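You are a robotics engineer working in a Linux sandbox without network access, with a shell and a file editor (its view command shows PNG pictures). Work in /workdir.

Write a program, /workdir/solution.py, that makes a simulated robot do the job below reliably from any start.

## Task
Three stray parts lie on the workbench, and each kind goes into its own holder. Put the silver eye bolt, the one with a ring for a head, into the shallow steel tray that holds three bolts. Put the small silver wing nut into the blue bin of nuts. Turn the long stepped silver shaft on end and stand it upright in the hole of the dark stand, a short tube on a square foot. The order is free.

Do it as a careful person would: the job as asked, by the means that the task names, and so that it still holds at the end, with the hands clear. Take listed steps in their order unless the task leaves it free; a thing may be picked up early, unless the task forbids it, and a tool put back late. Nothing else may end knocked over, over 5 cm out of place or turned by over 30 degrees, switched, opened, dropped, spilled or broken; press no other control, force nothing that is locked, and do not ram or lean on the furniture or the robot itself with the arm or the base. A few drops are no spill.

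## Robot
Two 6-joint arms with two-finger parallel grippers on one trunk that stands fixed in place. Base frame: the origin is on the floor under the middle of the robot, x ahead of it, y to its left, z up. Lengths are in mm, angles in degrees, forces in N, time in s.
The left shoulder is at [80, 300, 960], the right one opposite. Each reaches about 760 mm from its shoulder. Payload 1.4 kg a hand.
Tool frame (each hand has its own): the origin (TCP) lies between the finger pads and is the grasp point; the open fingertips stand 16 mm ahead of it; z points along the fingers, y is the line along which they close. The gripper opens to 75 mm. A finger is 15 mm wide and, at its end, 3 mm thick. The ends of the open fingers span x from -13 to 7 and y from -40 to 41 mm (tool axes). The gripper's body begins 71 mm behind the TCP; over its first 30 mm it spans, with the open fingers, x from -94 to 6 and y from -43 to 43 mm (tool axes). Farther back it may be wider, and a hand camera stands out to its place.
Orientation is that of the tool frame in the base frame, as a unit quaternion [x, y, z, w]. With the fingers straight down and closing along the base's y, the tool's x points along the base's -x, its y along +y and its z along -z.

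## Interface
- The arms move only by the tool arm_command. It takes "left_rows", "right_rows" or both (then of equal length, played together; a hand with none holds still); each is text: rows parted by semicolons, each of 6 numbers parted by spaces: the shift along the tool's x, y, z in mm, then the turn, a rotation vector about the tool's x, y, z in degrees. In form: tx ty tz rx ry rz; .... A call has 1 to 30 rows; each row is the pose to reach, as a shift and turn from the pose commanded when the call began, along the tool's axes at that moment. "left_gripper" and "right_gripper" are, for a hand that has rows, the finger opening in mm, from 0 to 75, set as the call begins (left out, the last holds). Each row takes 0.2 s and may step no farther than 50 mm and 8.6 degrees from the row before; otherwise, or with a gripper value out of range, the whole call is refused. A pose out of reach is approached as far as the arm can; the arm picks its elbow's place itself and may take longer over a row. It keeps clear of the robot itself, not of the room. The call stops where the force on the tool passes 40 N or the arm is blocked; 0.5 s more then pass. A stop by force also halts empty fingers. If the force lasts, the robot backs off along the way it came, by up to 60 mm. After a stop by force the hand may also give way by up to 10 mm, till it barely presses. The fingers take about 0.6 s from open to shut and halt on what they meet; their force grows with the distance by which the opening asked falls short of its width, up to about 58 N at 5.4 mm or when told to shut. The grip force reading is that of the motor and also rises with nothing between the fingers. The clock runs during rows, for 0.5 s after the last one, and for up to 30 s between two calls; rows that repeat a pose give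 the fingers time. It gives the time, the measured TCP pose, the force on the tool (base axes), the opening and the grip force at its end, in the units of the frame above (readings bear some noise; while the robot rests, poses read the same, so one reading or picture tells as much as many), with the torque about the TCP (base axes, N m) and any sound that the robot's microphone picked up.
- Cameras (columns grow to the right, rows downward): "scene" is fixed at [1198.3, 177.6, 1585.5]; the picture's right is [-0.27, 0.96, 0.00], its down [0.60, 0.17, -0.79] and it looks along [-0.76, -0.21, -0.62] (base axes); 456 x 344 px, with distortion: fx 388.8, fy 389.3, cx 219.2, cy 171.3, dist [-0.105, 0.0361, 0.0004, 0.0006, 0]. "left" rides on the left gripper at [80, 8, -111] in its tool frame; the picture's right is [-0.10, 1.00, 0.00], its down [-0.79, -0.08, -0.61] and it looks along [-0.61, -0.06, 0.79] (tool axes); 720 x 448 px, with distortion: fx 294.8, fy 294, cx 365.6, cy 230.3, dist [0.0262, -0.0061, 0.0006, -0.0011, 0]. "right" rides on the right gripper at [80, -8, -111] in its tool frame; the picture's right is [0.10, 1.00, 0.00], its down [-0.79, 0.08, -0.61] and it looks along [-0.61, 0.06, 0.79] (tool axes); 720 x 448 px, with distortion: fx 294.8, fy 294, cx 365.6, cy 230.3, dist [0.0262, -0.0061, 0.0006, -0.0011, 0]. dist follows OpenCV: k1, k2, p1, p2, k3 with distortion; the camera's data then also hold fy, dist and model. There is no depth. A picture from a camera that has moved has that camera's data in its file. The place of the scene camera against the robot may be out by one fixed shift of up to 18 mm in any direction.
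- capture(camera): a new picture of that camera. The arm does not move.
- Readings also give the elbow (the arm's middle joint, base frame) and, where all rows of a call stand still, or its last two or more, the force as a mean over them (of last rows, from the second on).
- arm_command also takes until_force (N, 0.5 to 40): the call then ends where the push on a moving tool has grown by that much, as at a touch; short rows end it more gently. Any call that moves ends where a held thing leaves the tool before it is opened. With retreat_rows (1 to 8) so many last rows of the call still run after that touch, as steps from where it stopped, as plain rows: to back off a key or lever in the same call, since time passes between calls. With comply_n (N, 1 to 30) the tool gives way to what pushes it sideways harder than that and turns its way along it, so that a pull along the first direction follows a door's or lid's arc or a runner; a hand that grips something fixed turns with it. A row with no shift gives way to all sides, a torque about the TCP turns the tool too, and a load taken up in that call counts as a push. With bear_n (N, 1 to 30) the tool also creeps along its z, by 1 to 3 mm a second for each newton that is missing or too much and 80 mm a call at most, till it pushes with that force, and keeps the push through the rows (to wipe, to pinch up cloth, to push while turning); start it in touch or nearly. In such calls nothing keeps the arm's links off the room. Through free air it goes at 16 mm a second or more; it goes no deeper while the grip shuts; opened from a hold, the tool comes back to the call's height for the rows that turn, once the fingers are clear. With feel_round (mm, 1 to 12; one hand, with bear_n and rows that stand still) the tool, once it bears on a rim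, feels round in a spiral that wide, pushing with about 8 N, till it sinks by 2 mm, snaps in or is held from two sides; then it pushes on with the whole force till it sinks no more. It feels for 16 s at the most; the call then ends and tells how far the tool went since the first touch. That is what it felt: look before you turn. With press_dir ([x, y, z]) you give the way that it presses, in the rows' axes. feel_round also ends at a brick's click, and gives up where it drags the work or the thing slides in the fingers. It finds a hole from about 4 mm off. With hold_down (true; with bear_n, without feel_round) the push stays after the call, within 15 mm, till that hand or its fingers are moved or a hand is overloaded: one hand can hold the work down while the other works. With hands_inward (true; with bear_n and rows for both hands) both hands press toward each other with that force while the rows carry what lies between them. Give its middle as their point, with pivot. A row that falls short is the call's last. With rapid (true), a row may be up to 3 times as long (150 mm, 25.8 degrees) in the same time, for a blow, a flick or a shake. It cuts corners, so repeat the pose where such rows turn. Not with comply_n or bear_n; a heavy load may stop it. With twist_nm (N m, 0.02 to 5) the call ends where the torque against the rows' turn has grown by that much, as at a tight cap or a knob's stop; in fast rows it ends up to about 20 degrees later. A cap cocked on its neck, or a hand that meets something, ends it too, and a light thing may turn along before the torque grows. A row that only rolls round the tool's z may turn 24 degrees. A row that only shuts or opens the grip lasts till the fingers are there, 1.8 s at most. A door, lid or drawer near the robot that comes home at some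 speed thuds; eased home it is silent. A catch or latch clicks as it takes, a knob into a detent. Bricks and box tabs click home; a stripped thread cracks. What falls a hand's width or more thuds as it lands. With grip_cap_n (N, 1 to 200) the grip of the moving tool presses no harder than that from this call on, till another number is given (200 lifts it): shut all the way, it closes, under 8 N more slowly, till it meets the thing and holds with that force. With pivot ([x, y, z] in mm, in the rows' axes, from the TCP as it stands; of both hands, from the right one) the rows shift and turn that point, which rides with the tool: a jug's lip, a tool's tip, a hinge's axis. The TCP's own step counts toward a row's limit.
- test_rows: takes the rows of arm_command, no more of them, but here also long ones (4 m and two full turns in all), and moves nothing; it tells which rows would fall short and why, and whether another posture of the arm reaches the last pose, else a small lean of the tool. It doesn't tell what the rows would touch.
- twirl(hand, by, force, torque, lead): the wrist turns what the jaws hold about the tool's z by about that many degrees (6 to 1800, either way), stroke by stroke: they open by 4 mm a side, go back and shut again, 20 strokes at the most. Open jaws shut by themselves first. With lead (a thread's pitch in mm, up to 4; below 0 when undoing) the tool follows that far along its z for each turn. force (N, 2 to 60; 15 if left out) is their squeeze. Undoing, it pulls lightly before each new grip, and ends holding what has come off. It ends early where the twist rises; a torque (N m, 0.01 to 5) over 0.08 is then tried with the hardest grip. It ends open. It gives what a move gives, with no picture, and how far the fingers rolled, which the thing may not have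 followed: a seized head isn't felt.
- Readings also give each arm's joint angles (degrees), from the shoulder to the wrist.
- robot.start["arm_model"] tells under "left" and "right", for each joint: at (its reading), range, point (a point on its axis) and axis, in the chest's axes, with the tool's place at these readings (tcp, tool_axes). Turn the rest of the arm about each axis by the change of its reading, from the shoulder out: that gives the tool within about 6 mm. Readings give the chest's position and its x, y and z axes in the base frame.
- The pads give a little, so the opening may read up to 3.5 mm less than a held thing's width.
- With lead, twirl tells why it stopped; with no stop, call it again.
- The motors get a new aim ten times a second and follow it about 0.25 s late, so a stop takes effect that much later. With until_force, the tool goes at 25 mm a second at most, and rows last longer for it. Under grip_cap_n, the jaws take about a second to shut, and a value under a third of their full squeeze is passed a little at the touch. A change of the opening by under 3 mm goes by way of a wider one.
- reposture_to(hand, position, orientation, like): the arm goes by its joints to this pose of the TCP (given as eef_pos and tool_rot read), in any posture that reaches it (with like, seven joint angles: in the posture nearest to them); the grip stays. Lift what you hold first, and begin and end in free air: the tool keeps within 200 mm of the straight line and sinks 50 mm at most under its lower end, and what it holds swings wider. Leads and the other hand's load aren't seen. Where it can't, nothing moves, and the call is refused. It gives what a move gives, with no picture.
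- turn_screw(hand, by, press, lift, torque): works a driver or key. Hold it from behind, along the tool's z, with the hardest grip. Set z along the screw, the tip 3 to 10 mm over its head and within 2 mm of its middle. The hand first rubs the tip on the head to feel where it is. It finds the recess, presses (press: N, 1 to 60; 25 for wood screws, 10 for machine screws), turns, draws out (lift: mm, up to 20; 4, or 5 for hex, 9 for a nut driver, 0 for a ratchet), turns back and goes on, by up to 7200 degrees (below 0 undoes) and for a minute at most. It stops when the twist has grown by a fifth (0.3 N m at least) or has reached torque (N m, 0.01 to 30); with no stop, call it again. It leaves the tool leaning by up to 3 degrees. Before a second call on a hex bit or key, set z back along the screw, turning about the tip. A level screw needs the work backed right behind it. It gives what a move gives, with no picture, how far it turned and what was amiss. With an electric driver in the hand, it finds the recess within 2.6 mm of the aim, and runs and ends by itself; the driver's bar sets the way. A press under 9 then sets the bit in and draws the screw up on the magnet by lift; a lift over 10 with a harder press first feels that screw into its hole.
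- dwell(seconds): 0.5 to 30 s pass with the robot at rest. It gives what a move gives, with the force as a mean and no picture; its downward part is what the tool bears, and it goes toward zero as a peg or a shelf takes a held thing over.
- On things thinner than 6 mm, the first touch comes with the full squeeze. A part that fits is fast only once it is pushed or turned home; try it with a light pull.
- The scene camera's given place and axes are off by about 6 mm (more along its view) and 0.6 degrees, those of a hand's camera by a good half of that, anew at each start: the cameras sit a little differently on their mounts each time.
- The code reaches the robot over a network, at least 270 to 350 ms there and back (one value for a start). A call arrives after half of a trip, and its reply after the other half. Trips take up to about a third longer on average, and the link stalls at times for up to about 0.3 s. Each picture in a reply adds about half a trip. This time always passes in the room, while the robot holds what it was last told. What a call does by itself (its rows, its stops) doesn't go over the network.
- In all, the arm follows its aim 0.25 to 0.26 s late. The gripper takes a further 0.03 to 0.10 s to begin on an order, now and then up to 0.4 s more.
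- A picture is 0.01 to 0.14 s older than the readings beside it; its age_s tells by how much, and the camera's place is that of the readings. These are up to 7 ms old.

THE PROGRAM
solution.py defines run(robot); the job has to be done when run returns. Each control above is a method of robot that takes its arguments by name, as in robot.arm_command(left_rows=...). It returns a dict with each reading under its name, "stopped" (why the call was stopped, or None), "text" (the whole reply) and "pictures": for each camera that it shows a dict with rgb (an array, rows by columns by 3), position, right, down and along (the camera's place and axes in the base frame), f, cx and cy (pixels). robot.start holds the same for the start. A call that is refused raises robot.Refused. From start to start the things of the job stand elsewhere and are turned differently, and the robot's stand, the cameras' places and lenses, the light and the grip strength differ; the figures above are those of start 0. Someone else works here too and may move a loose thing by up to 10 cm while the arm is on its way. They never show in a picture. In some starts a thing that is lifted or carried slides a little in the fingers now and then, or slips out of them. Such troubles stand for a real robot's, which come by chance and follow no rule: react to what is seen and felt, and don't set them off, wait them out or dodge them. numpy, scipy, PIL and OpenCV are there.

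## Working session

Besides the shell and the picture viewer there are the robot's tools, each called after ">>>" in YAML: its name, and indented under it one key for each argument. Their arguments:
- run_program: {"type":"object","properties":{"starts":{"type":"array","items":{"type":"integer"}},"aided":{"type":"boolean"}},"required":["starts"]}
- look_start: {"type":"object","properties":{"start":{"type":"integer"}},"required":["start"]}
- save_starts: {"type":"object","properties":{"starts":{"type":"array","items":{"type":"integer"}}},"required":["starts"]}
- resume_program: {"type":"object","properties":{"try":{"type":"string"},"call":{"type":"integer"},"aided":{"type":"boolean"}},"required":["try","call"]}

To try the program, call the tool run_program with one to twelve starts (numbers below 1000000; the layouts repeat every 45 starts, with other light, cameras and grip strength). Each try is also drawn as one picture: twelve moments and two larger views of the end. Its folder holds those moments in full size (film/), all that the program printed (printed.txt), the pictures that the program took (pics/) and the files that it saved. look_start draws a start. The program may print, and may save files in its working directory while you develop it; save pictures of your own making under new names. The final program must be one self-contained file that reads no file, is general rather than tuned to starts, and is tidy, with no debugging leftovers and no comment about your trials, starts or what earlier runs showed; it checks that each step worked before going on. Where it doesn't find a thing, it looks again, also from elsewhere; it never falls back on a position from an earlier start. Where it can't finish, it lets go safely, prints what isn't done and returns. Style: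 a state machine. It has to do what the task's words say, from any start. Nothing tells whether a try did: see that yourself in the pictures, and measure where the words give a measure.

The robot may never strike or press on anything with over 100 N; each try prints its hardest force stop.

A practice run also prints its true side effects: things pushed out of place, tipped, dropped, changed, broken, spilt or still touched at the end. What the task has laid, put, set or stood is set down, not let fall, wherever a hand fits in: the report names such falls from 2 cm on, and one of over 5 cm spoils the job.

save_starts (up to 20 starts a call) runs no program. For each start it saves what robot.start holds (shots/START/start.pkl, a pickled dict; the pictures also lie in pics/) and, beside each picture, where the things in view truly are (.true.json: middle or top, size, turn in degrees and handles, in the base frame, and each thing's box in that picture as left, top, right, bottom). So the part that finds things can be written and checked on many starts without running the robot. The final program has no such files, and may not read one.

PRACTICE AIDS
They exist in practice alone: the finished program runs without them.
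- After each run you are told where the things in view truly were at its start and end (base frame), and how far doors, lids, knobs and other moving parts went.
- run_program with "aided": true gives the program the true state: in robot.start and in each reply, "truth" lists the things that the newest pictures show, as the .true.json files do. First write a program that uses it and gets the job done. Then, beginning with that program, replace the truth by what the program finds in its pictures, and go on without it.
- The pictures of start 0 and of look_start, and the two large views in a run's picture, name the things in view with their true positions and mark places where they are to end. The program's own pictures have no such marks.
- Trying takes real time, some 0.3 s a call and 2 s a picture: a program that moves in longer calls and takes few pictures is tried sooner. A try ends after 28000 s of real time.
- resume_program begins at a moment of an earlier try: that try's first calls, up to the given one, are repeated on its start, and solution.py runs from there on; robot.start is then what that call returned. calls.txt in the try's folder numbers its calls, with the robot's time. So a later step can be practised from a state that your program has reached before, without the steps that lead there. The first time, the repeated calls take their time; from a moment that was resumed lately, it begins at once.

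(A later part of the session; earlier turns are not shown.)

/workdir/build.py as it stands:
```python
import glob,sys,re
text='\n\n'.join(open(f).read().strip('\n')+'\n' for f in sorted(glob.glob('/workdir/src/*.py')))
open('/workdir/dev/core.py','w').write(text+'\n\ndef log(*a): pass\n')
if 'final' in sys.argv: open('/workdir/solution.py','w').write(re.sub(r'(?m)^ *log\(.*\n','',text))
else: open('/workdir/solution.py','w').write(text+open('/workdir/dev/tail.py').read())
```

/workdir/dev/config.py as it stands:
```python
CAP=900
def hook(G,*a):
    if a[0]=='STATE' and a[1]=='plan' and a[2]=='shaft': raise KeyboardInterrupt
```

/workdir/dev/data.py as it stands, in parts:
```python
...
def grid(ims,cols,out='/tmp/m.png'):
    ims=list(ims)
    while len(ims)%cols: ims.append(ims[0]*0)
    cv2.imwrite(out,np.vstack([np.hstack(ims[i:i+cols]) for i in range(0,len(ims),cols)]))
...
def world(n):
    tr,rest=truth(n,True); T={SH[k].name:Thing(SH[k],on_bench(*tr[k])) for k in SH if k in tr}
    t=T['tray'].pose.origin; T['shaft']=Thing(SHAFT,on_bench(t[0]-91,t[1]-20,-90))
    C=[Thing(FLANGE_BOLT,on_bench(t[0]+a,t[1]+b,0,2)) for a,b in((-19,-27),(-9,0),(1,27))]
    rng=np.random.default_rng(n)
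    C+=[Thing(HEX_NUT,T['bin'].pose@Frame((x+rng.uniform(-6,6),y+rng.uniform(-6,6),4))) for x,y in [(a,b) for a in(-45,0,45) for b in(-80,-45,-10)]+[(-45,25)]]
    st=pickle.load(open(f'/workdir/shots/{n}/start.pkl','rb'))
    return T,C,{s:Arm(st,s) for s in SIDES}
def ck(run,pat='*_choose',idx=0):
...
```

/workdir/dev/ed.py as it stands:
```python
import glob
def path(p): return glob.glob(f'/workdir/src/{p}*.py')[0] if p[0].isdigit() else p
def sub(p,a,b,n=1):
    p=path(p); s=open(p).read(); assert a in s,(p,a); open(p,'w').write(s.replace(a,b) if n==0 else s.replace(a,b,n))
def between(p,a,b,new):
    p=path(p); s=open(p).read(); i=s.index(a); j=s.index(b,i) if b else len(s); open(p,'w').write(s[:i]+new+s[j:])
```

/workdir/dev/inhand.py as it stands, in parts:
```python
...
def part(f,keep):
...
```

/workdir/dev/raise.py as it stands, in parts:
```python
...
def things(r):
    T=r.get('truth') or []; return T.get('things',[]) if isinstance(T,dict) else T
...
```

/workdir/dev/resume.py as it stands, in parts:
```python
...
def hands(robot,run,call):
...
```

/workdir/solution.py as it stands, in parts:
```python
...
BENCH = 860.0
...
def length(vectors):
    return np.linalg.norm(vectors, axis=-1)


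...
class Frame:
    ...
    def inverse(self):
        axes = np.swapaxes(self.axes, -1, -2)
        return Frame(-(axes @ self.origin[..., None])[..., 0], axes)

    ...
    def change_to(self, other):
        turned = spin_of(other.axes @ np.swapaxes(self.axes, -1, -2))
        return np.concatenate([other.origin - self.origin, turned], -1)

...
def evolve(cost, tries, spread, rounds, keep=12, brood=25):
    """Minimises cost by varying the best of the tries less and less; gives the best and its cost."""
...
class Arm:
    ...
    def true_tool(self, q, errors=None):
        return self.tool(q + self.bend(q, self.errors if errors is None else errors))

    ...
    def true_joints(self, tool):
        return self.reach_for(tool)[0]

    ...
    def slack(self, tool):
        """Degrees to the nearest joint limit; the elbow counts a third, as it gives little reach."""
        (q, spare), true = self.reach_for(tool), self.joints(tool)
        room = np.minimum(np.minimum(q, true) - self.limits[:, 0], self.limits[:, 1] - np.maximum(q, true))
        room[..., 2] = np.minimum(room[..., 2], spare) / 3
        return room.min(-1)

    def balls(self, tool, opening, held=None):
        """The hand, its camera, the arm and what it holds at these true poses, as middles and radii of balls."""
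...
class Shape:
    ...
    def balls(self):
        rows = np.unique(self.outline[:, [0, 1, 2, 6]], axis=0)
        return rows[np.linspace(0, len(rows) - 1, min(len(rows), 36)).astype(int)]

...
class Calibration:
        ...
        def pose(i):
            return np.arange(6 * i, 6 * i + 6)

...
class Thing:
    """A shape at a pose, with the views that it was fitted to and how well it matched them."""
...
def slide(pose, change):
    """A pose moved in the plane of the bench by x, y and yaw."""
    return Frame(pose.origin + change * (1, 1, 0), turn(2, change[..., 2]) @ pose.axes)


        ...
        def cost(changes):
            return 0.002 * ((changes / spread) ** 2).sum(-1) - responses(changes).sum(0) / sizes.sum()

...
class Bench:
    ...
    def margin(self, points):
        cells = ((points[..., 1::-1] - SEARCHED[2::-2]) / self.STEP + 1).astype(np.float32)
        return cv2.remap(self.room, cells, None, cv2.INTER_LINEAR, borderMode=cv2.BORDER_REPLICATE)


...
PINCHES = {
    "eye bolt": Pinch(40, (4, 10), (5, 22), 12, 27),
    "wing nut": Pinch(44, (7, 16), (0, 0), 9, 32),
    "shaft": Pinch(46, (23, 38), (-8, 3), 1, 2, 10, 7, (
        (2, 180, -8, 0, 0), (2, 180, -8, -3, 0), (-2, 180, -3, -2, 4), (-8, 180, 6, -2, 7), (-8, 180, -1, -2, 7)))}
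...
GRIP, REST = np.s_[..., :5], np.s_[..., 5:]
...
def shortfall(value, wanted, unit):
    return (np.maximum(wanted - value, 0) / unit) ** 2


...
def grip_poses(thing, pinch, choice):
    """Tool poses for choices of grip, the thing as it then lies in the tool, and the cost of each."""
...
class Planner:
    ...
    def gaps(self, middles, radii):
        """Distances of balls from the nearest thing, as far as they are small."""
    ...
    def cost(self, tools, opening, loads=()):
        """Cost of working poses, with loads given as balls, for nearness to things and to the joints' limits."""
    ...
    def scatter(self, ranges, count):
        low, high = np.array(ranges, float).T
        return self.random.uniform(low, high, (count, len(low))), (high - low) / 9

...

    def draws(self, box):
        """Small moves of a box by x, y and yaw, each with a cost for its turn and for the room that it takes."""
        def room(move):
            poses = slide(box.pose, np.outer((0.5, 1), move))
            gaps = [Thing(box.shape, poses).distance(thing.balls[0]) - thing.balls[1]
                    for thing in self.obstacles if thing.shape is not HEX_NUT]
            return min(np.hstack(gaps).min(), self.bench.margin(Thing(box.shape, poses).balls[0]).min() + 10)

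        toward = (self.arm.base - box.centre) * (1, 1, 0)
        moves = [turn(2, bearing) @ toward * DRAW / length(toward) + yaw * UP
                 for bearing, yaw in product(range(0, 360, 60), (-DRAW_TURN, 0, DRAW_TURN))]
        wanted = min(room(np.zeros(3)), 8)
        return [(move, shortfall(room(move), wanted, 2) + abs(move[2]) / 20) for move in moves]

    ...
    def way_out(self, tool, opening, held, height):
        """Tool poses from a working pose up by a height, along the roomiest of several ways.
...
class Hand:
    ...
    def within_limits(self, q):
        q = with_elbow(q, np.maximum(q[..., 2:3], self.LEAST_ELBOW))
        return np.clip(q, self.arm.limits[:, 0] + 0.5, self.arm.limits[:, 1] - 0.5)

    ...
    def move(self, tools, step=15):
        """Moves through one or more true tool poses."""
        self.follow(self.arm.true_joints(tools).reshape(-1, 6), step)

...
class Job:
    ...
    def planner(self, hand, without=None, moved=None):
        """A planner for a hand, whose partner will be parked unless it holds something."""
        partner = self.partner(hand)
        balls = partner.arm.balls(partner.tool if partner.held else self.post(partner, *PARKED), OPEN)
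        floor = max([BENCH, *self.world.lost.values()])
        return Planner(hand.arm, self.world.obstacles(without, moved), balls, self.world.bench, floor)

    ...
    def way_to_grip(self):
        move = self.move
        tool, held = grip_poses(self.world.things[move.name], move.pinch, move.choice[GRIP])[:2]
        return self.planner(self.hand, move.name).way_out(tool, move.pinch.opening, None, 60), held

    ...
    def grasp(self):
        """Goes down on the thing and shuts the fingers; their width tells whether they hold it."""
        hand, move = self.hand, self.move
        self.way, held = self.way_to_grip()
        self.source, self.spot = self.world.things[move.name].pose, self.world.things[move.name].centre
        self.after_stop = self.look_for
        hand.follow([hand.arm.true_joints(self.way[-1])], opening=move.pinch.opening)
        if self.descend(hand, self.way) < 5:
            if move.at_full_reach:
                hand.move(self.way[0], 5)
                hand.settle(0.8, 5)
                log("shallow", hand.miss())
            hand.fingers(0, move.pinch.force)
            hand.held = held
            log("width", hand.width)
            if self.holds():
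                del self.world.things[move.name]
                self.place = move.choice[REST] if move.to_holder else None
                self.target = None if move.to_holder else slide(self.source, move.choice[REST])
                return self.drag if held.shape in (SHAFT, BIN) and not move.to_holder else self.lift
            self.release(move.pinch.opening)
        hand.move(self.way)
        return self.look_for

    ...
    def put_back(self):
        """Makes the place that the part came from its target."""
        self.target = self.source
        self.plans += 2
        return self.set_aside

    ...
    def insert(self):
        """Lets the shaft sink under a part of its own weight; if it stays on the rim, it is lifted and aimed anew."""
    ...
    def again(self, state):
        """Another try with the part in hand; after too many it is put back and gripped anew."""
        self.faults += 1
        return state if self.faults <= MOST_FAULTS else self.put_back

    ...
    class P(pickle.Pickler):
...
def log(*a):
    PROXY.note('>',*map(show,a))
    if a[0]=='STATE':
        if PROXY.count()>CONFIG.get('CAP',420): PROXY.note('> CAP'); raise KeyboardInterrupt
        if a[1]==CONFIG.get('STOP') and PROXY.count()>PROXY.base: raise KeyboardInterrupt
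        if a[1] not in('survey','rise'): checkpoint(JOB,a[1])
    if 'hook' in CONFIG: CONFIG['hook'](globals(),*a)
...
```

>>> run_program:
  starts: [151,156]
  aided: true

```text
start 151: the program ran to its end; ended at 354 s after 118 calls; force stops 0; side effects: none; picture: runs/043_start151/film.png
truly, at the start (base frame, mm): eye bolt middle [589.0, -45.0, 864.0], turned -105.0 degrees; bolt tray middle [670.0, 200.0, 874.0], turned 0.0 degrees; wing nut middle [647.0, 19.0, 870.0], turned -5.0 degrees; parts bin middle [647.0, -255.0, 922.0], turned 75.0 degrees; layshaft middle [579.0, 180.0, 876.0], turned -94.0 degrees; shaft stand middle [750.0, 75.0, 884.0], turned -69.0 degrees; nut middle [596.0, -286.0, 868.0], turned -78.0 degrees; nut middle [625.0, -293.0, 868.0], turned -147.0 degrees; nut middle [645.0, -249.0, 868.0], turned -124.0 degrees; nut middle [648.0, -215.0, 868.0], turned -101.0 degrees; nut middle [669.0, -304.0, 868.0], turned 144.0 degrees; flange bolt middle [661.0, 200.0, 872.0], turned 0.0 degrees; nut middle [671.0, -257.0, 868.0], turned 167.0 degrees; flange bolt middle [671.0, 227.0, 872.0], turned 0.0 degrees; flange bolt middle [651.0, 173.0, 872.0], turned 0.0 degrees; nut middle [689.0, -228.0, 868.0], turned -170.0 degrees
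truly, at the end (base frame, mm): eye bolt middle [670.0, -97.0, 864.0], turned -77.0 degrees; bolt tray middle [670.0, 200.0, 874.0], turned 0.0 degrees; wing nut middle [678.0, -313.0, 871.0], turned 97.0 degrees; parts bin middle [665.0, -275.0, 922.0], turned 76.0 degrees; layshaft middle [579.0, 180.0, 876.0], turned -94.0 degrees; shaft stand middle [750.0, 75.0, 884.0], turned -69.0 degrees; nut middle [614.0, -307.0, 868.0], turned -77.0 degrees; nut middle [644.0, -313.0, 868.0], turned -146.0 degrees; nut middle [690.0, -324.0, 868.0], turned 146.0 degrees; nut middle [663.0, -269.0, 868.0], turned -123.0 degrees; nut middle [713.0, -328.0, 868.0], turned 76.0 degrees; nut middle [690.0, -276.0, 868.0], turned 168.0 degrees; nut middle [666.0, -234.0, 868.0], turned -100.0 degrees; nut middle [736.0, -287.0, 868.0], turned 99.0 degrees; nut middle [707.0, -247.0, 868.0], turned -169.0 degrees; nut middle [732.0, -254.0, 868.0], turned 122.0 degrees

start 156: the program ran to its end; ended at 191 s after 72 calls; force stops 0; side effects: none; picture: runs/043_start156/film.png
truly, at the start (base frame, mm): eye bolt middle [520.0, 60.0, 864.0], turned 0.0 degrees; bolt tray middle [620.0, 200.0, 874.0], turned 0.0 degrees; wing nut middle [617.0, 72.0, 870.0], turned -82.0 degrees; parts bin middle [588.0, -254.0, 922.0], turned -104.0 degrees; layshaft middle [529.0, 180.0, 876.0], turned -94.0 degrees; shaft stand middle [787.0, 75.0, 884.0], turned -86.0 degrees; nut middle [522.0, -275.0, 868.0], turned -58.0 degrees; nut middle [518.0, -241.0, 868.0], turned -81.0 degrees; flange bolt middle [621.0, 227.0, 872.0], turned 0.0 degrees; flange bolt middle [611.0, 200.0, 872.0], turned 0.0 degrees; flange bolt middle [601.0, 173.0, 872.0],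 turned 0.0 degrees; nut middle [546.0, -282.0, 868.0], turned 11.0 degrees; nut middle [541.0, -201.0, 868.0], turned -104.0 degrees; nut middle [564.0, -253.0, 868.0], turned -12.0 degrees; nut middle [565.0, -205.0, 868.0], turned -35.0 degrees; nut middle [588.0, -294.0, 868.0], turned 80.0 degrees
truly, at the end (base frame, mm): eye bolt middle [668.0, 202.0, 868.0], turned 65.0 degrees; bolt tray middle [620.0, 200.0, 874.0], turned 0.0 degrees; wing nut middle [629.0, -262.0, 874.0], turned 178.0 degrees; parts bin middle [588.0, -254.0, 922.0], turned -104.0 degrees; layshaft middle [529.0, 180.0, 876.0], turned -90.0 degrees; shaft stand middle [787.0, 75.0, 884.0], turned -86.0 degrees; nut middle [590.0, -260.0, 868.0], turned 57.0 degrees; nut middle [588.0, -294.0, 868.0], turned 80.0 degrees; nut middle [639.0, -222.0, 868.0], turned 103.0 degrees; nut middle [609.0, -215.0, 868.0], turned 34.0 degrees; nut middle [564.0, -253.0, 868.0], turned -12.0 degrees; nut middle [565.0, -205.0, 868.0], turned -35.0 degrees; nut middle [541.0, -201.0, 868.0], turned -104.0 degrees; nut middle [518.0, -241.0, 868.0], turned -81.0 degrees; steel block middle [850.0, -390.0, 875.0], turned 0.0 degrees; red shop rag middle [870.0, -191.0, 872.0]
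truly, parts that move: ball bearing inner race turns from 0 (shut) to 360 (open) degrees: -0 at the start, -0 to -0 on the way, -0 at the end
```

```bash
cd /workdir && dev/py - <<'E'
from data import *
ims=[]
for s,n in ((150,156),(155,113),(157,123),(160,95)):
    im=cv2.imread(f'runs/042_start{s}/pics/{n:03d}_right.png')[:300,60:660].copy(); cv2.putText(im,str(s),(5,20),0,0.7,(0,255,255),2); ims.append(im)
grid(ims,2)
E
W=190 dev/lg 043_start151 | awk '/STATE plan eye/{p=1} p' | grep -v "^> unmoved\|capture\|^> found\|^> peek" | head -75
```

```text
> STATE plan eye bolt
> direct left [16.6 36.4 46.3 0. 0. 37. -7.4 65.1 50.7 -32.5 7.7] 8.40
> shift left 1.81 right [12.9 164.9 33.6 0. 0. 16.6 14.5 -73.2] 3.91
> STATE approach eye bolt
#24 r n 15 {'g': 75.0} cpu 23.0 pos [575.7, -81.1, 948.2] w 74.9 0.2
> confirm eye bolt <592.0 -37.1 864 y-106 m0.45 v5> <591.9 -37.5 864 y-105 m0.43 v1> 0.44
> STATE grasp eye bolt
#26 r n 2 {'g': 40.0} cpu 1.8 pos [573.6, -80.5, 926.2] w 40.0 0.0 |bolt 635 -74 864 y-84 t0
#27 r n 5 pos [578.8, -75.2, 912.6] w 40.0 0.0 |bolt 670 -97 864 y-77 t0
#28 r n 3 pos [582.1, -68.5, 897.7] w 40.0 0.1
#29 r n 2 pos [583.3, -68.3, 895.4] w 40.0 0.1
#30 r n 2 pos [582.8, -68.7, 893.6] w 40.0 0.1
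#31 r n 2 pos [581.6, -69.3, 890.4] w 40.0 0.1
#32 r n 2 pos [581.4, -69.0, 890.4] w 40.0 0.1
#33 r n 2 pos [579.0, -71.2, 889.6] w 40.0 0.0
> near [2.5 1.9 4.4 0.3 -0.7 0.2]
#34 r n 5 pos [581.0, -68.0, 880.6] w 40.0 0.0
> touch 2 1.53 [2.6 2.1 -3.5 0.1 -0.4 -0.1]
#35 r n 2 pos [583.2, -66.5, 880.0] w 40.0 0.1
> touch 7 0.95 [0.4 0.6 -7.9 -0.1 0.3 -0.1]
#36 r n 5 {'g': 0.0} pos [582.0, -65.9, 877.6] w 0.0 44.8
> width 0.00
#37 r n 5 {'g': 4.0} pos [579.1, -65.1, 878.3] w 4.0 0.1
#38 r n 5 {'g': 40.0} pos [578.8, -63.5, 880.5] w 39.9 0.1
#39 r n 10 pos [574.1, -78.4, 932.3] w 39.9 0.1
> STATE look_for eye bolt
#41 r n 17 {'g': 75.0} pos [553.4, -34.3, 1024.2] w 74.8 0.1
#43 r n 14 {'g': 75.0} cpu 1.4 pos [385.7, -328.0, 1080.1] w 74.8 0.0
#44 l n 24 {'g': 75.0} pos [590.9, 38.2, 1035.6] w 74.9 0.1
> search eye bolt <668.7 -89.0 864 y-77 m0.42 v3>
> STATE plan eye bolt
> direct right [21.6 51.1 51.2 0. 0. -56. -8.2 83.9 67.9 -43.8 20.2] 36.91
> shift left 1.81 right [30.4 202.1 -27.6 -25.4 0. -78.2 46. 20.5] 21.84
> shift right 11.19 right [15.6 53.4 49.9 0. 0. -74.8 4.2 84.4] 29.83
> draw 12.14 [-14. -30. 19.]:12.6 [19. -27. -19.]:13.0 [19. -27. 0.]:9.4 [19. -27. 19.]:10.0 [33. 3. -19.]:15.9 [33. 3. 0.]:12.6 [33. 3. 19.]:10.5 [14. 30. -19.]:39.4 [14. 30. 0.]:15.0 [14. 
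> STATE approach eye bolt
#47 l n 24 {'g': 75.0} cpu 25.3 pos [386.2, 331.2, 1086.1] w 74.9 0.0
#48 r n 8 {'g': 75.0} pos [535.0, -300.2, 1041.1] w 74.8 0.1
> STATE grasp eye bolt
#51 r n 2 {'g': 44.0} pos [535.9, -300.3, 1042.7] w 44.1 0.1
#52 r n 5 pos [541.1, -300.9, 1015.3] w 44.1 0.1
#53 r n 3 pos [545.0, -301.4, 995.5] w 44.1 0.3
#54 r n 2 pos [544.6, -301.1, 991.2] w 44.1 0.0
#55 r n 2 pos [545.0, -301.1, 994.9] w 44.1 0.0
> near [-0.1 -0.3 -0.5 -0.1 -0.2 -0. ]
#56 r n 5 pos [547.9, -302.0, 981.7] w 44.1 0.1
> touch 2 2.23 [-0.5 -0.1 -4.2 0.1 0.6 0. ]
#57 r n 3 pos [548.4, -302.1, 976.4] w 44.1 0.1
> touch 7 -3.08 [-1. 0. -3.9 0.2 0.4 0.1]
#58 r n 5 {'g': 0.0} pos [547.9, -302.0, 974.8] w 2.8 58.4 |bin 648 -254 923 y75 t0
> width 2.80
> STATE drag eye bolt
#59 r n 2 pos [548.0, -302.0, 974.8] w 2.8 58.1
#60 r n 9 pos [566.7, -322.0, 977.4] w 2.8 58.2 |bin 664 -269 923 y76 t1
> drag [-0.6 -7.2 2.4 -0.6 -0.1 -1. ]
#61 r n 2 pos [567.1, -327.4, 977.3] w 2.8 58.2 |bin 665 -275 924 y76 t1
> drag [-1. -1.8 2.5 -0.6 -0.1 -0.6]
> STATE let_lie eye bolt
#62 r n 2 pos [567.2, -326.3, 977.2] w 2.8 57.4 |bin 665 -275 923 y76 t0
#63 r n 5 {'g': 6.8} pos [567.2, -326.2, 977.1] w 7.7 0.0 |bin 665 -275 922 y76 t0
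#64 r n 5 {'g': 44.0} pos [567.2, -326.3, 977.1] w 44.5 0.1
#65 r n 9 pos [556.7, -324.1, 1038.6] w 44.5 0.0
#67 r n 15 {'g': 75.0} cpu 1.8 pos [569.9, -147.5, 1111.5] w 74.4 0.0
> lies <666.4 -274.3 860 y76 m0.43 v3>
> STATE plan eye bolt
> direct right [19.7 51.8 50.9 0. 0. -76.3 -31.2 80.4 75.3 -35.4 28.3] 75.62
> shift left 1.81 right [25.7 20.2 46.8 29.5 0. -74.2 47.7 23. ] 19.99
> shift right 11.19 right [16. 52. 50.6 0. 0. -74. -23.3 65.5] 29.59
> STATE choose eye bolt
> STATE plan wing nut
> direct right [0. 201.6 48.8 0. 0. -37.8 -3.5 68.4 9.6 -30.6 20.3] 5.66
> STATE approach wing nut
#72 r n 18 {'g': 75.0} cpu 3.8 pos [616.1, 4.6, 940.0] w 74.4 0.0
> confirm wing nut <647.4 20.0 867 y174 m0.34 v5> <646.6 19.1 867 y171 m0.31 v1> 1.97
> STATE grasp wing nut
```

View /tmp/m.png

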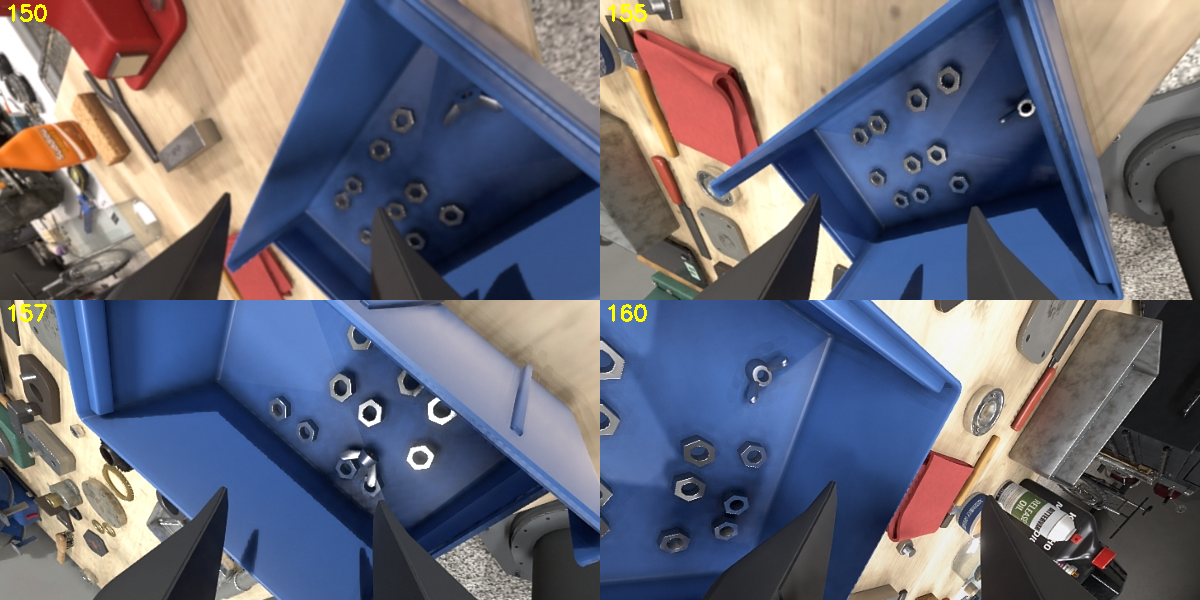

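```bash
cd /workdir && printf "CAP=900\n" > dev/config.py && python build.py final && cmp solution.py /tmp/solution_042.py && echo restored; dev/py - <<'E'
from data import *
j=ck('043_start151','*_plan',0)
h=j.hands[0]; a=h.arm; b=j.world.things['eye bolt']; P=j.planner(h,'eye bolt'); pin=PINCHES['eye bolt']
tool,held,c=grip_poses(b,pin,np.array([16.6,36.4,46.3,0,0]))
for name,t in (('grip',tool),('put back',b.pose@held.pose.inverse())):
    q=a.true_joints(t); got=a.true_tool(h.within_limits(q)); m,r=a.balls(got,8,held)
    print(name,'slack',a.slack(t),'q',q,'cost',P.cost(t[None],40),'short by',t.change_to(got),'gap',P.gaps(m,r).min(),'floor',(m[:,2]-r-BENCH).min())
    w=P.way_out(t,40,held,60); print('  way',a.slack(w), [a.true_tool(h.within_limits(a.true_joints(w[i]))).origin for i in (8,4,2,0)])
print(j.world.bench.edge)
E
sed -n 1,400p runs/042_start156/calls.txt | awk 'NR>=44 && NR<=75' | tr '\n' ';'; ls runs/042_start156/pics | grep png | sed -n 12,34p | tr '\n' ' '; W=170 dev/lg 043_start156 | grep -A22 "STATE plan wing" | grep -v unmoved
```

```text
restored
grip slack 6.856533360535628 q [-28.6  61.2  29.5  47.6  29.7  31.1] cost [0.] short by [ 0. -0. -0.  0.  0. -0.] gap 15.850271245531793 floor -0.10090525475857248
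  way [6.9 7.1 7.3 7.5 7.6 7.7 7.8 7.8 7.7] [array([604. , -28.9, 935. ]), array([593.4, -40.6, 905. ]), array([588.2, -46.5, 890. ]), array([582.9, -52.4, 875. ])]
put back slack -24.867784630311476 q [-25.5  75.6   0.   91.8  47.1  76.6] cost [309.8] short by [-70.9  33.9 -11.4  -0.1  -0.2   0.2] gap -12.79885920803357 floor -11.546663382152133
  way [-24.9 -23.2 -21.5 -20.1 -19.5 -18.9 -18.3 -17.7 -17.1] [array([545. , -31.9, 923.9]), array([531.8, -25.5, 893.1]), array([524.8, -22. , 878.2]), array([517.4, -18.3, 863.6])]
530.0
44 121.8 s arm_command;45 122.2 s capture;46 124.3 s capture;47 135.9 s arm_command;48 140.8 s arm_command;49 141.1 s capture;50 143.5 s capture;51 149.0 s arm_command;52 154.0 s arm_command;53 154.4 s capture;54 161.9 s arm_command;55 162.2 s capture;56 166.1 s capture;57 173.1 s arm_command;58 178.4 s arm_command;59 178.8 s capture;60 181.8 s arm_command;61 183.7 s arm_command;62 185.1 s arm_command;63 186.4 s arm_command;64 188.2 s arm_command;65 189.7 s arm_command;66 191.1 s arm_command;67 192.1 s reposture_to;68 193.2 s reposture_to;69 195.3 s arm_command;70 198.1 s arm_command;71 198.5 s capture;72 205.7 s arm_command;73 206.1 s capture;74 212.1 s arm_command;75 217.8 s arm_command;031_scene.png 032_scene.png 035_left.png 047_left.png 048_scene.png 060_left.png 061_scene.png 065_right.png 066_scene.png 070_left.png 072_left.png 074_scene.png 078_right.png 091_scene.png 093_right.png 097_left.png 098_scene.png 102_right.png 113_right.png 114_scene.png 126_right.png 127_scene.png 131_left.png > STATE plan wing nut
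#47 capture scene cpu 1.1
> direct right [0. -43. 49.6 0. 0. -14.2 55.7 -32.4 29. 9.1 -20. ] 6.31
> STATE approach wing nut
#48 l n 15 {'g': 75.0} cpu 4.6 pos [385.8, 326.6, 1077.1] w 74.6 0.0
#49 r n 19 {'g': 75.0} pos [594.6, 45.1, 959.9] w 74.9 0.0
#50 capture right
> confirm wing nut <616.7 72.0 867 y100 m0.30 v5> <616.9 70.6 867 y101 m0.37 v1> 1.65
> STATE grasp wing nut
#51 r n 2 {'g': 44.0} cpu 1.3 pos [578.7, 20.5, 932.8] w 43.9 0.1
#52 r n 5 pos [594.9, 43.7, 919.7] w 43.9 0.0
#53 r n 3 pos [605.9, 60.7, 907.4] w 43.9 0.0
#54 r n 2 pos [605.1, 60.0, 904.9] w 43.9 0.0
#55 r n 2 pos [603.1, 59.2, 902.7] w 43.9 0.1
#56 r n 2 pos [604.4, 59.3, 903.5] w 43.9 0.0
> near [0. -0.3 -0.3 -0.1 0. -0. ]
#57 r n 6 pos [615.0, 72.1, 889.3] w 43.9 0.1
> touch 2 0.46 [-2.2 -0.3 -2.6 -0.2 0.4 -0. ]
#58 r n 5 {'g': 0.0} pos [617.5, 73.8, 889.7] w 11.6 50.1 |nut 625 76 871 y-124 t3
> width 11.60
```

View /workdir/runs/042_start156/film.png

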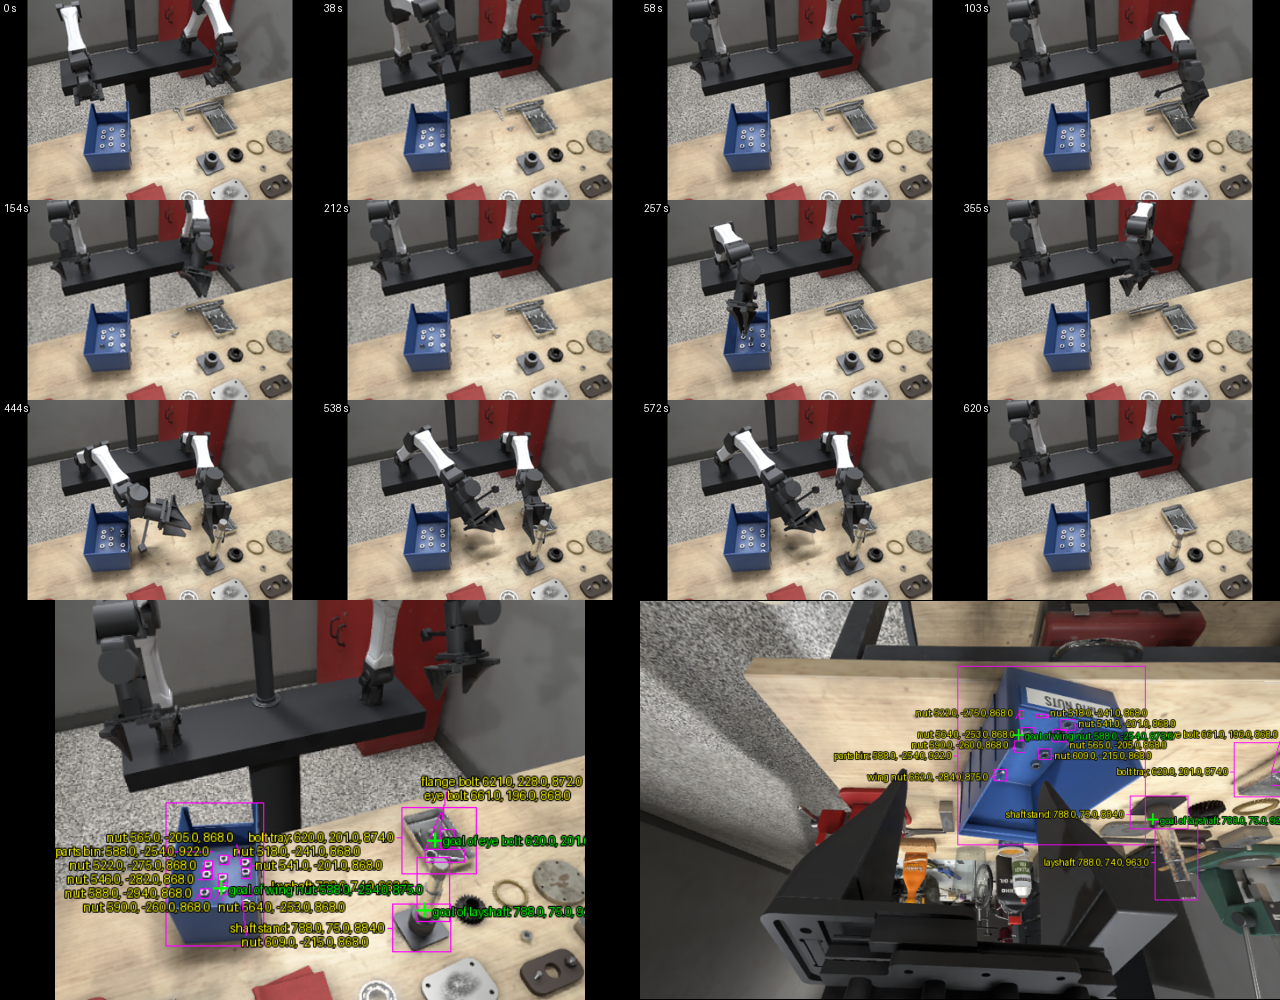

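```bash
cd /workdir && python - <<'E'
import sys; sys.path.insert(0,'dev')
from ed import *
sub('50','''    def draws(self, box):''','''    def resting(self, held, source, opening):
        """A pose near the one that a held part came from, at which the hand can safely lay it on the bench."""
        def cost(move):
            there = Thing(held.shape, slide(source, move))
            edge = shortfall(self.bench.margin(there.balls[0]).min(-1), 25, 8)
            room = self.cost(there.pose @ held.pose.inverse(), opening, [there.balls])
            return room + edge + length(move * (1, 1, 2)) / 20

        moves, spread = self.scatter([(-80, 80), (-80, 80), (-50, 50)], 1500)
        return slide(source, evolve(cost, np.vstack([np.zeros(3), moves]), spread, 7)[0])

    def draws(self, box):''')
sub('70','''        hand, move = self.hand, self.move
        self.way, held = self.way_to_grip()
        self.source, self.spot = self.world.things[move.name].pose, self.world.things[move.name].centre
''','''        hand, move, thing = self.hand, self.move, self.world.things[self.move.name]
        self.way, held = self.way_to_grip()
        self.source, self.spot = self.way[0] @ held.pose, thing.centre
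''')
sub('70','slide(self.source, move.choice[REST])','slide(thing.pose, move.choice[REST])')
sub('70','''        """Makes the place that the part came from its target."""
        self.target = self.source
''','''        """Makes a safe place near the one that the part came from its target."""
        self.target = self.planner(self.hand).resting(self.hand.held, self.source, self.move.pinch.opening)
        log("put back", self.source.change_to(self.target))
''')
E
python build.py final >/dev/null; cp /tmp/solution_042.py solution.py; dev/py - <<'E'
from data import *
j=ck('043_start151','*_plan',0)
h=j.hands[0]; a=h.arm; b=j.world.things['eye bolt']; P=j.planner(h,'eye bolt'); pin=PINCHES['eye bolt']
tool,held,c=grip_poses(b,pin,np.array([16.6,36.4,46.3,0,0]))
src=tool@held.pose; t=P.resting(held,src,40); print(b.pose.change_to(src),src.change_to(t),a.slack(t@held.pose.inverse()))
for run in sorted(glob.glob('/workdir/runs/03[67]_*'))[::2]:
    run=os.path.basename(run); out=[]
    for f in sorted(glob.glob(f'/workdir/runs/{run}/ck/*_carry.pkl')+glob.glob(f'/workdir/runs/{run}/ck/*_insert.pkl')[:1]):
        j=ck(run,os.path.basename(f)[:-4]); h=j.hand; P=j.planner(h); o=j.move.pinch.opening
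        src=j.way[0]@grip_poses(Thing(h.held.shape,j.source),j.move.pinch,j.move.choice[:5])[1].pose
        t=P.resting(h.held,src,o); c=lambda p:P.cost((p@h.held.pose.inverse())[None],o)[0]
        d=src.change_to(t); out.append(f"{j.part[:5]} old {c(j.source):.0f} new {c(t):.1f} d{length(d[:3]):.0f}/{d[5]:.0f} dz{abs(src.origin[2]-860):.1f}")
    print(run,' | '.join(out))
E
```

```text
[-10.4  -0.4   0.   -0.   -0.   36.4] [0. 0. 0. 0. 0. 0.] 6.856533360535628
036_start113 eye b old 2 new 0.0 d12/-3 dz0.0 | eye b old 118 new 0.0 d7/-0 dz0.0 | wing  old 118 new 0.0 d1/-0 dz0.0 | shaft old 4 new 0.0 d11/-1 dz0.0
036_start127 eye b old 162 new 0.0 d18/-1 dz0.0 | eye b old 153 new 0.0 d33/-7 dz0.0 | wing  old 1 new 0.0 d3/0 dz0.0 | shaft old 1 new 0.0 d8/-1 dz0.0
036_start129 eye b old 120 new 0.0 d0/0 dz0.0 | wing  old 0 new 0.0 d9/1 dz0.0 | shaft old 2 new 0.0 d9/-1 dz0.0
036_start131 eye b old 46 new 0.4 d21/-9 dz0.0 | wing  old 816 new 0.0 d0/0 dz0.0 | shaft old 1 new 0.1 d4/-1 dz0.0
036_start133 eye b old 2 new 0.0 d1/-0 dz0.0 | wing  old 1 new 0.0 d0/0 dz0.0 | shaft old 0 new 0.0 d4/-0 dz0.0
036_start135 eye b old 165 new 0.0 d0/0 dz0.0 | wing  old 144 new 0.0 d1/0 dz0.0 | shaft old 4 new 0.0 d11/-1 dz0.0
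037_start137 eye b old 50 new 0.3 d15/-0 dz0.0 | wing  old 190 new 0.0 d4/-2 dz0.0 | shaft old 5 new 0.0 d10/0 dz0.0
037_start139 eye b old 0 new 0.0 d0/0 dz0.0 | wing  old 0 new 0.0 d0/0 dz0.0 | shaft old 0 new 0.0 d2/-0 dz0.0
037_start141 eye b old 0 new 0.0 d33/-5 dz0.0 | wing  old 1 new 0.0 d0/0 dz0.0 | shaft old 2 new 0.0 d8/-1 dz0.0
037_start143 eye b old 49 new 0.8 d15/-0 dz0.0 | wing  old 0 new 0.0 d1/0 dz0.0 | shaft old 3 new 0.0 d10/-1 dz0.0
037_start145 eye b old 48 new 0.4 d16/-0 dz0.0 | wing  old 121 new 0.0 d0/0 dz0.0 | shaft old 2 new 0.0 d5/-0 dz0.0
037_start147 eye b old 0 new 0.0 d24/-0 dz0.0 | wing  old 4 new 0.1 d14/4 dz0.0 | shaft old 1 new 0.0 d8/-0 dz0.0
```

```bash
cd /workdir && cat dev/config.py && cat dev/tail.py && diff -r src dev/src_042; wc -l src/*.py
```

```text
CAP=900


import sys, os, io, pickle, traceback; sys.path.insert(0,'/workdir/dev')
from proxy import Proxy
CONFIG={}; exec(open('/workdir/dev/config.py').read(),CONFIG)
def show(a):
    if isinstance(a,Thing): return f"<{a.centre[0]:.1f} {a.centre[1]:.1f} {a.centre[2]:.0f} y{a.pose.yaw:.0f} m{a.match:.2f} v{len(a.views)}>"
    if isinstance(a,(float,np.floating)): return f"{a:.2f}"
    return a
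def named():
    G=globals(); d={k:v for k,v in G.items() if isinstance(v,(Shape,Pinch)) or (isinstance(v,type) and v.__module__==Job.__module__)}
    d.update({'P:'+k:v for k,v in PINCHES.items()}); d['PROXY']=PROXY; return d
def checkpoint(job,state):
    ids={id(v):k for k,v in named().items()}; os.makedirs('ck',exist_ok=True)
    big={id(getattr(v,a)):a for v in job.world.views+job.world.calibration.views for a in ('rgb','depth','wood')}
    class P(pickle.Pickler):
        def persistent_id(s,o):
            if id(o) in big:
                f=os.path.abspath(f'ck/a{id(o)}.npz')
                if not os.path.exists(f): np.savez_compressed(f,o)
                return f
            return ids.get(id(o))
    with open(f'ck/{PROXY.count():03d}_{state}.pkl','wb') as f: P(f).dump((job,state))
def restore(path):
    d=named()
    class U(pickle.Unpickler):
        def persistent_load(s,k): return np.load(k)['arr_0'] if k.startswith('/') else d[k]
    return U(open(path,'rb')).load()
def log(*a):
    PROXY.note('>',*map(show,a))
    if a[0]=='STATE':
        if PROXY.count()>CONFIG.get('CAP',420): PROXY.note('> CAP'); raise KeyboardInterrupt
        if a[1]==CONFIG.get('STOP') and PROXY.count()>PROXY.base: raise KeyboardInterrupt
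        if a[1] not in('survey','rise'): checkpoint(JOB,a[1])
    if 'hook' in CONFIG: CONFIG['hook'](globals(),*a)
def run(robot):
    global PROXY,JOB
    PROXY=Proxy(robot)
    try:
        if CONFIG.get('RESUME'):
            PROXY.base=int(os.path.basename(CONFIG['RESUME'])[:3]); JOB,state=restore(CONFIG['RESUME']); JOB.rise=getattr(JOB,CONFIG.get('STATE') or state)
            for h in JOB.hands: h.reply=robot.start
        else:
            JOB=Job(PROXY)
            if CONFIG.get('ORDER'): JOB.waiting=list(CONFIG['ORDER'])
        if 'before' in CONFIG: CONFIG['before'](globals())
        JOB.run()
    except KeyboardInterrupt: pass
    except Exception: PROXY.note(traceback.format_exc()); raise
    finally: PROXY.save()
diff -r src/50_plan.py dev/src_042/50_plan.py
277,287d276
<     def resting(self, held, source, opening):
<         """A pose near the one that a held part came from, at which the hand can safely lay it on the bench."""
<         def cost(move):
<             there = Thing(held.shape, slide(source, move))
<             edge = shortfall(self.bench.margin(there.balls[0]).min(-1), 25, 8)
<             room = self.cost(there.pose @ held.pose.inverse(), opening, [there.balls])
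<             return room + edge + length(move * (1, 1, 2)) / 20
< 
<         moves, spread = self.scatter([(-80, 80), (-80, 80), (-50, 50)], 1500)
<         return slide(source, evolve(cost, np.vstack([np.zeros(3), moves]), spread, 7)[0])
< 
diff -r src/70_job.py dev/src_042/70_job.py
311c311
<         hand, move, thing = self.hand, self.move, self.world.things[self.move.name]
---
>         hand, move = self.hand, self.move
313c313
<         self.source, self.spot = self.way[0] @ held.pose, thing.centre
---
>         self.source, self.spot = self.world.things[move.name].pose, self.world.things[move.name].centre
327c327
<                 self.target = None if move.to_holder else slide(thing.pose, move.choice[REST])
---
>                 self.target = None if move.to_holder else slide(self.source, move.choice[REST])
372,374c372,373
<         """Makes a safe place near the one that the part came from its target."""
<         self.target = self.planner(self.hand).resting(self.hand.held, self.source, self.move.pinch.opening)
<         log("put back", self.source.change_to(self.target))
---
>         """Makes the place that the part came from its target."""
>         self.target = self.source
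    21 src/00_head.py
    88 src/10_geometry.py
   166 src/20_arm.py
   161 src/25_shapes.py
   251 src/30_views.py
   298 src/40_things.py
   405 src/50_plan.py
   154 src/60_motion.py
   118 src/65_world.py
   645 src/70_job.py
  2307 total
```

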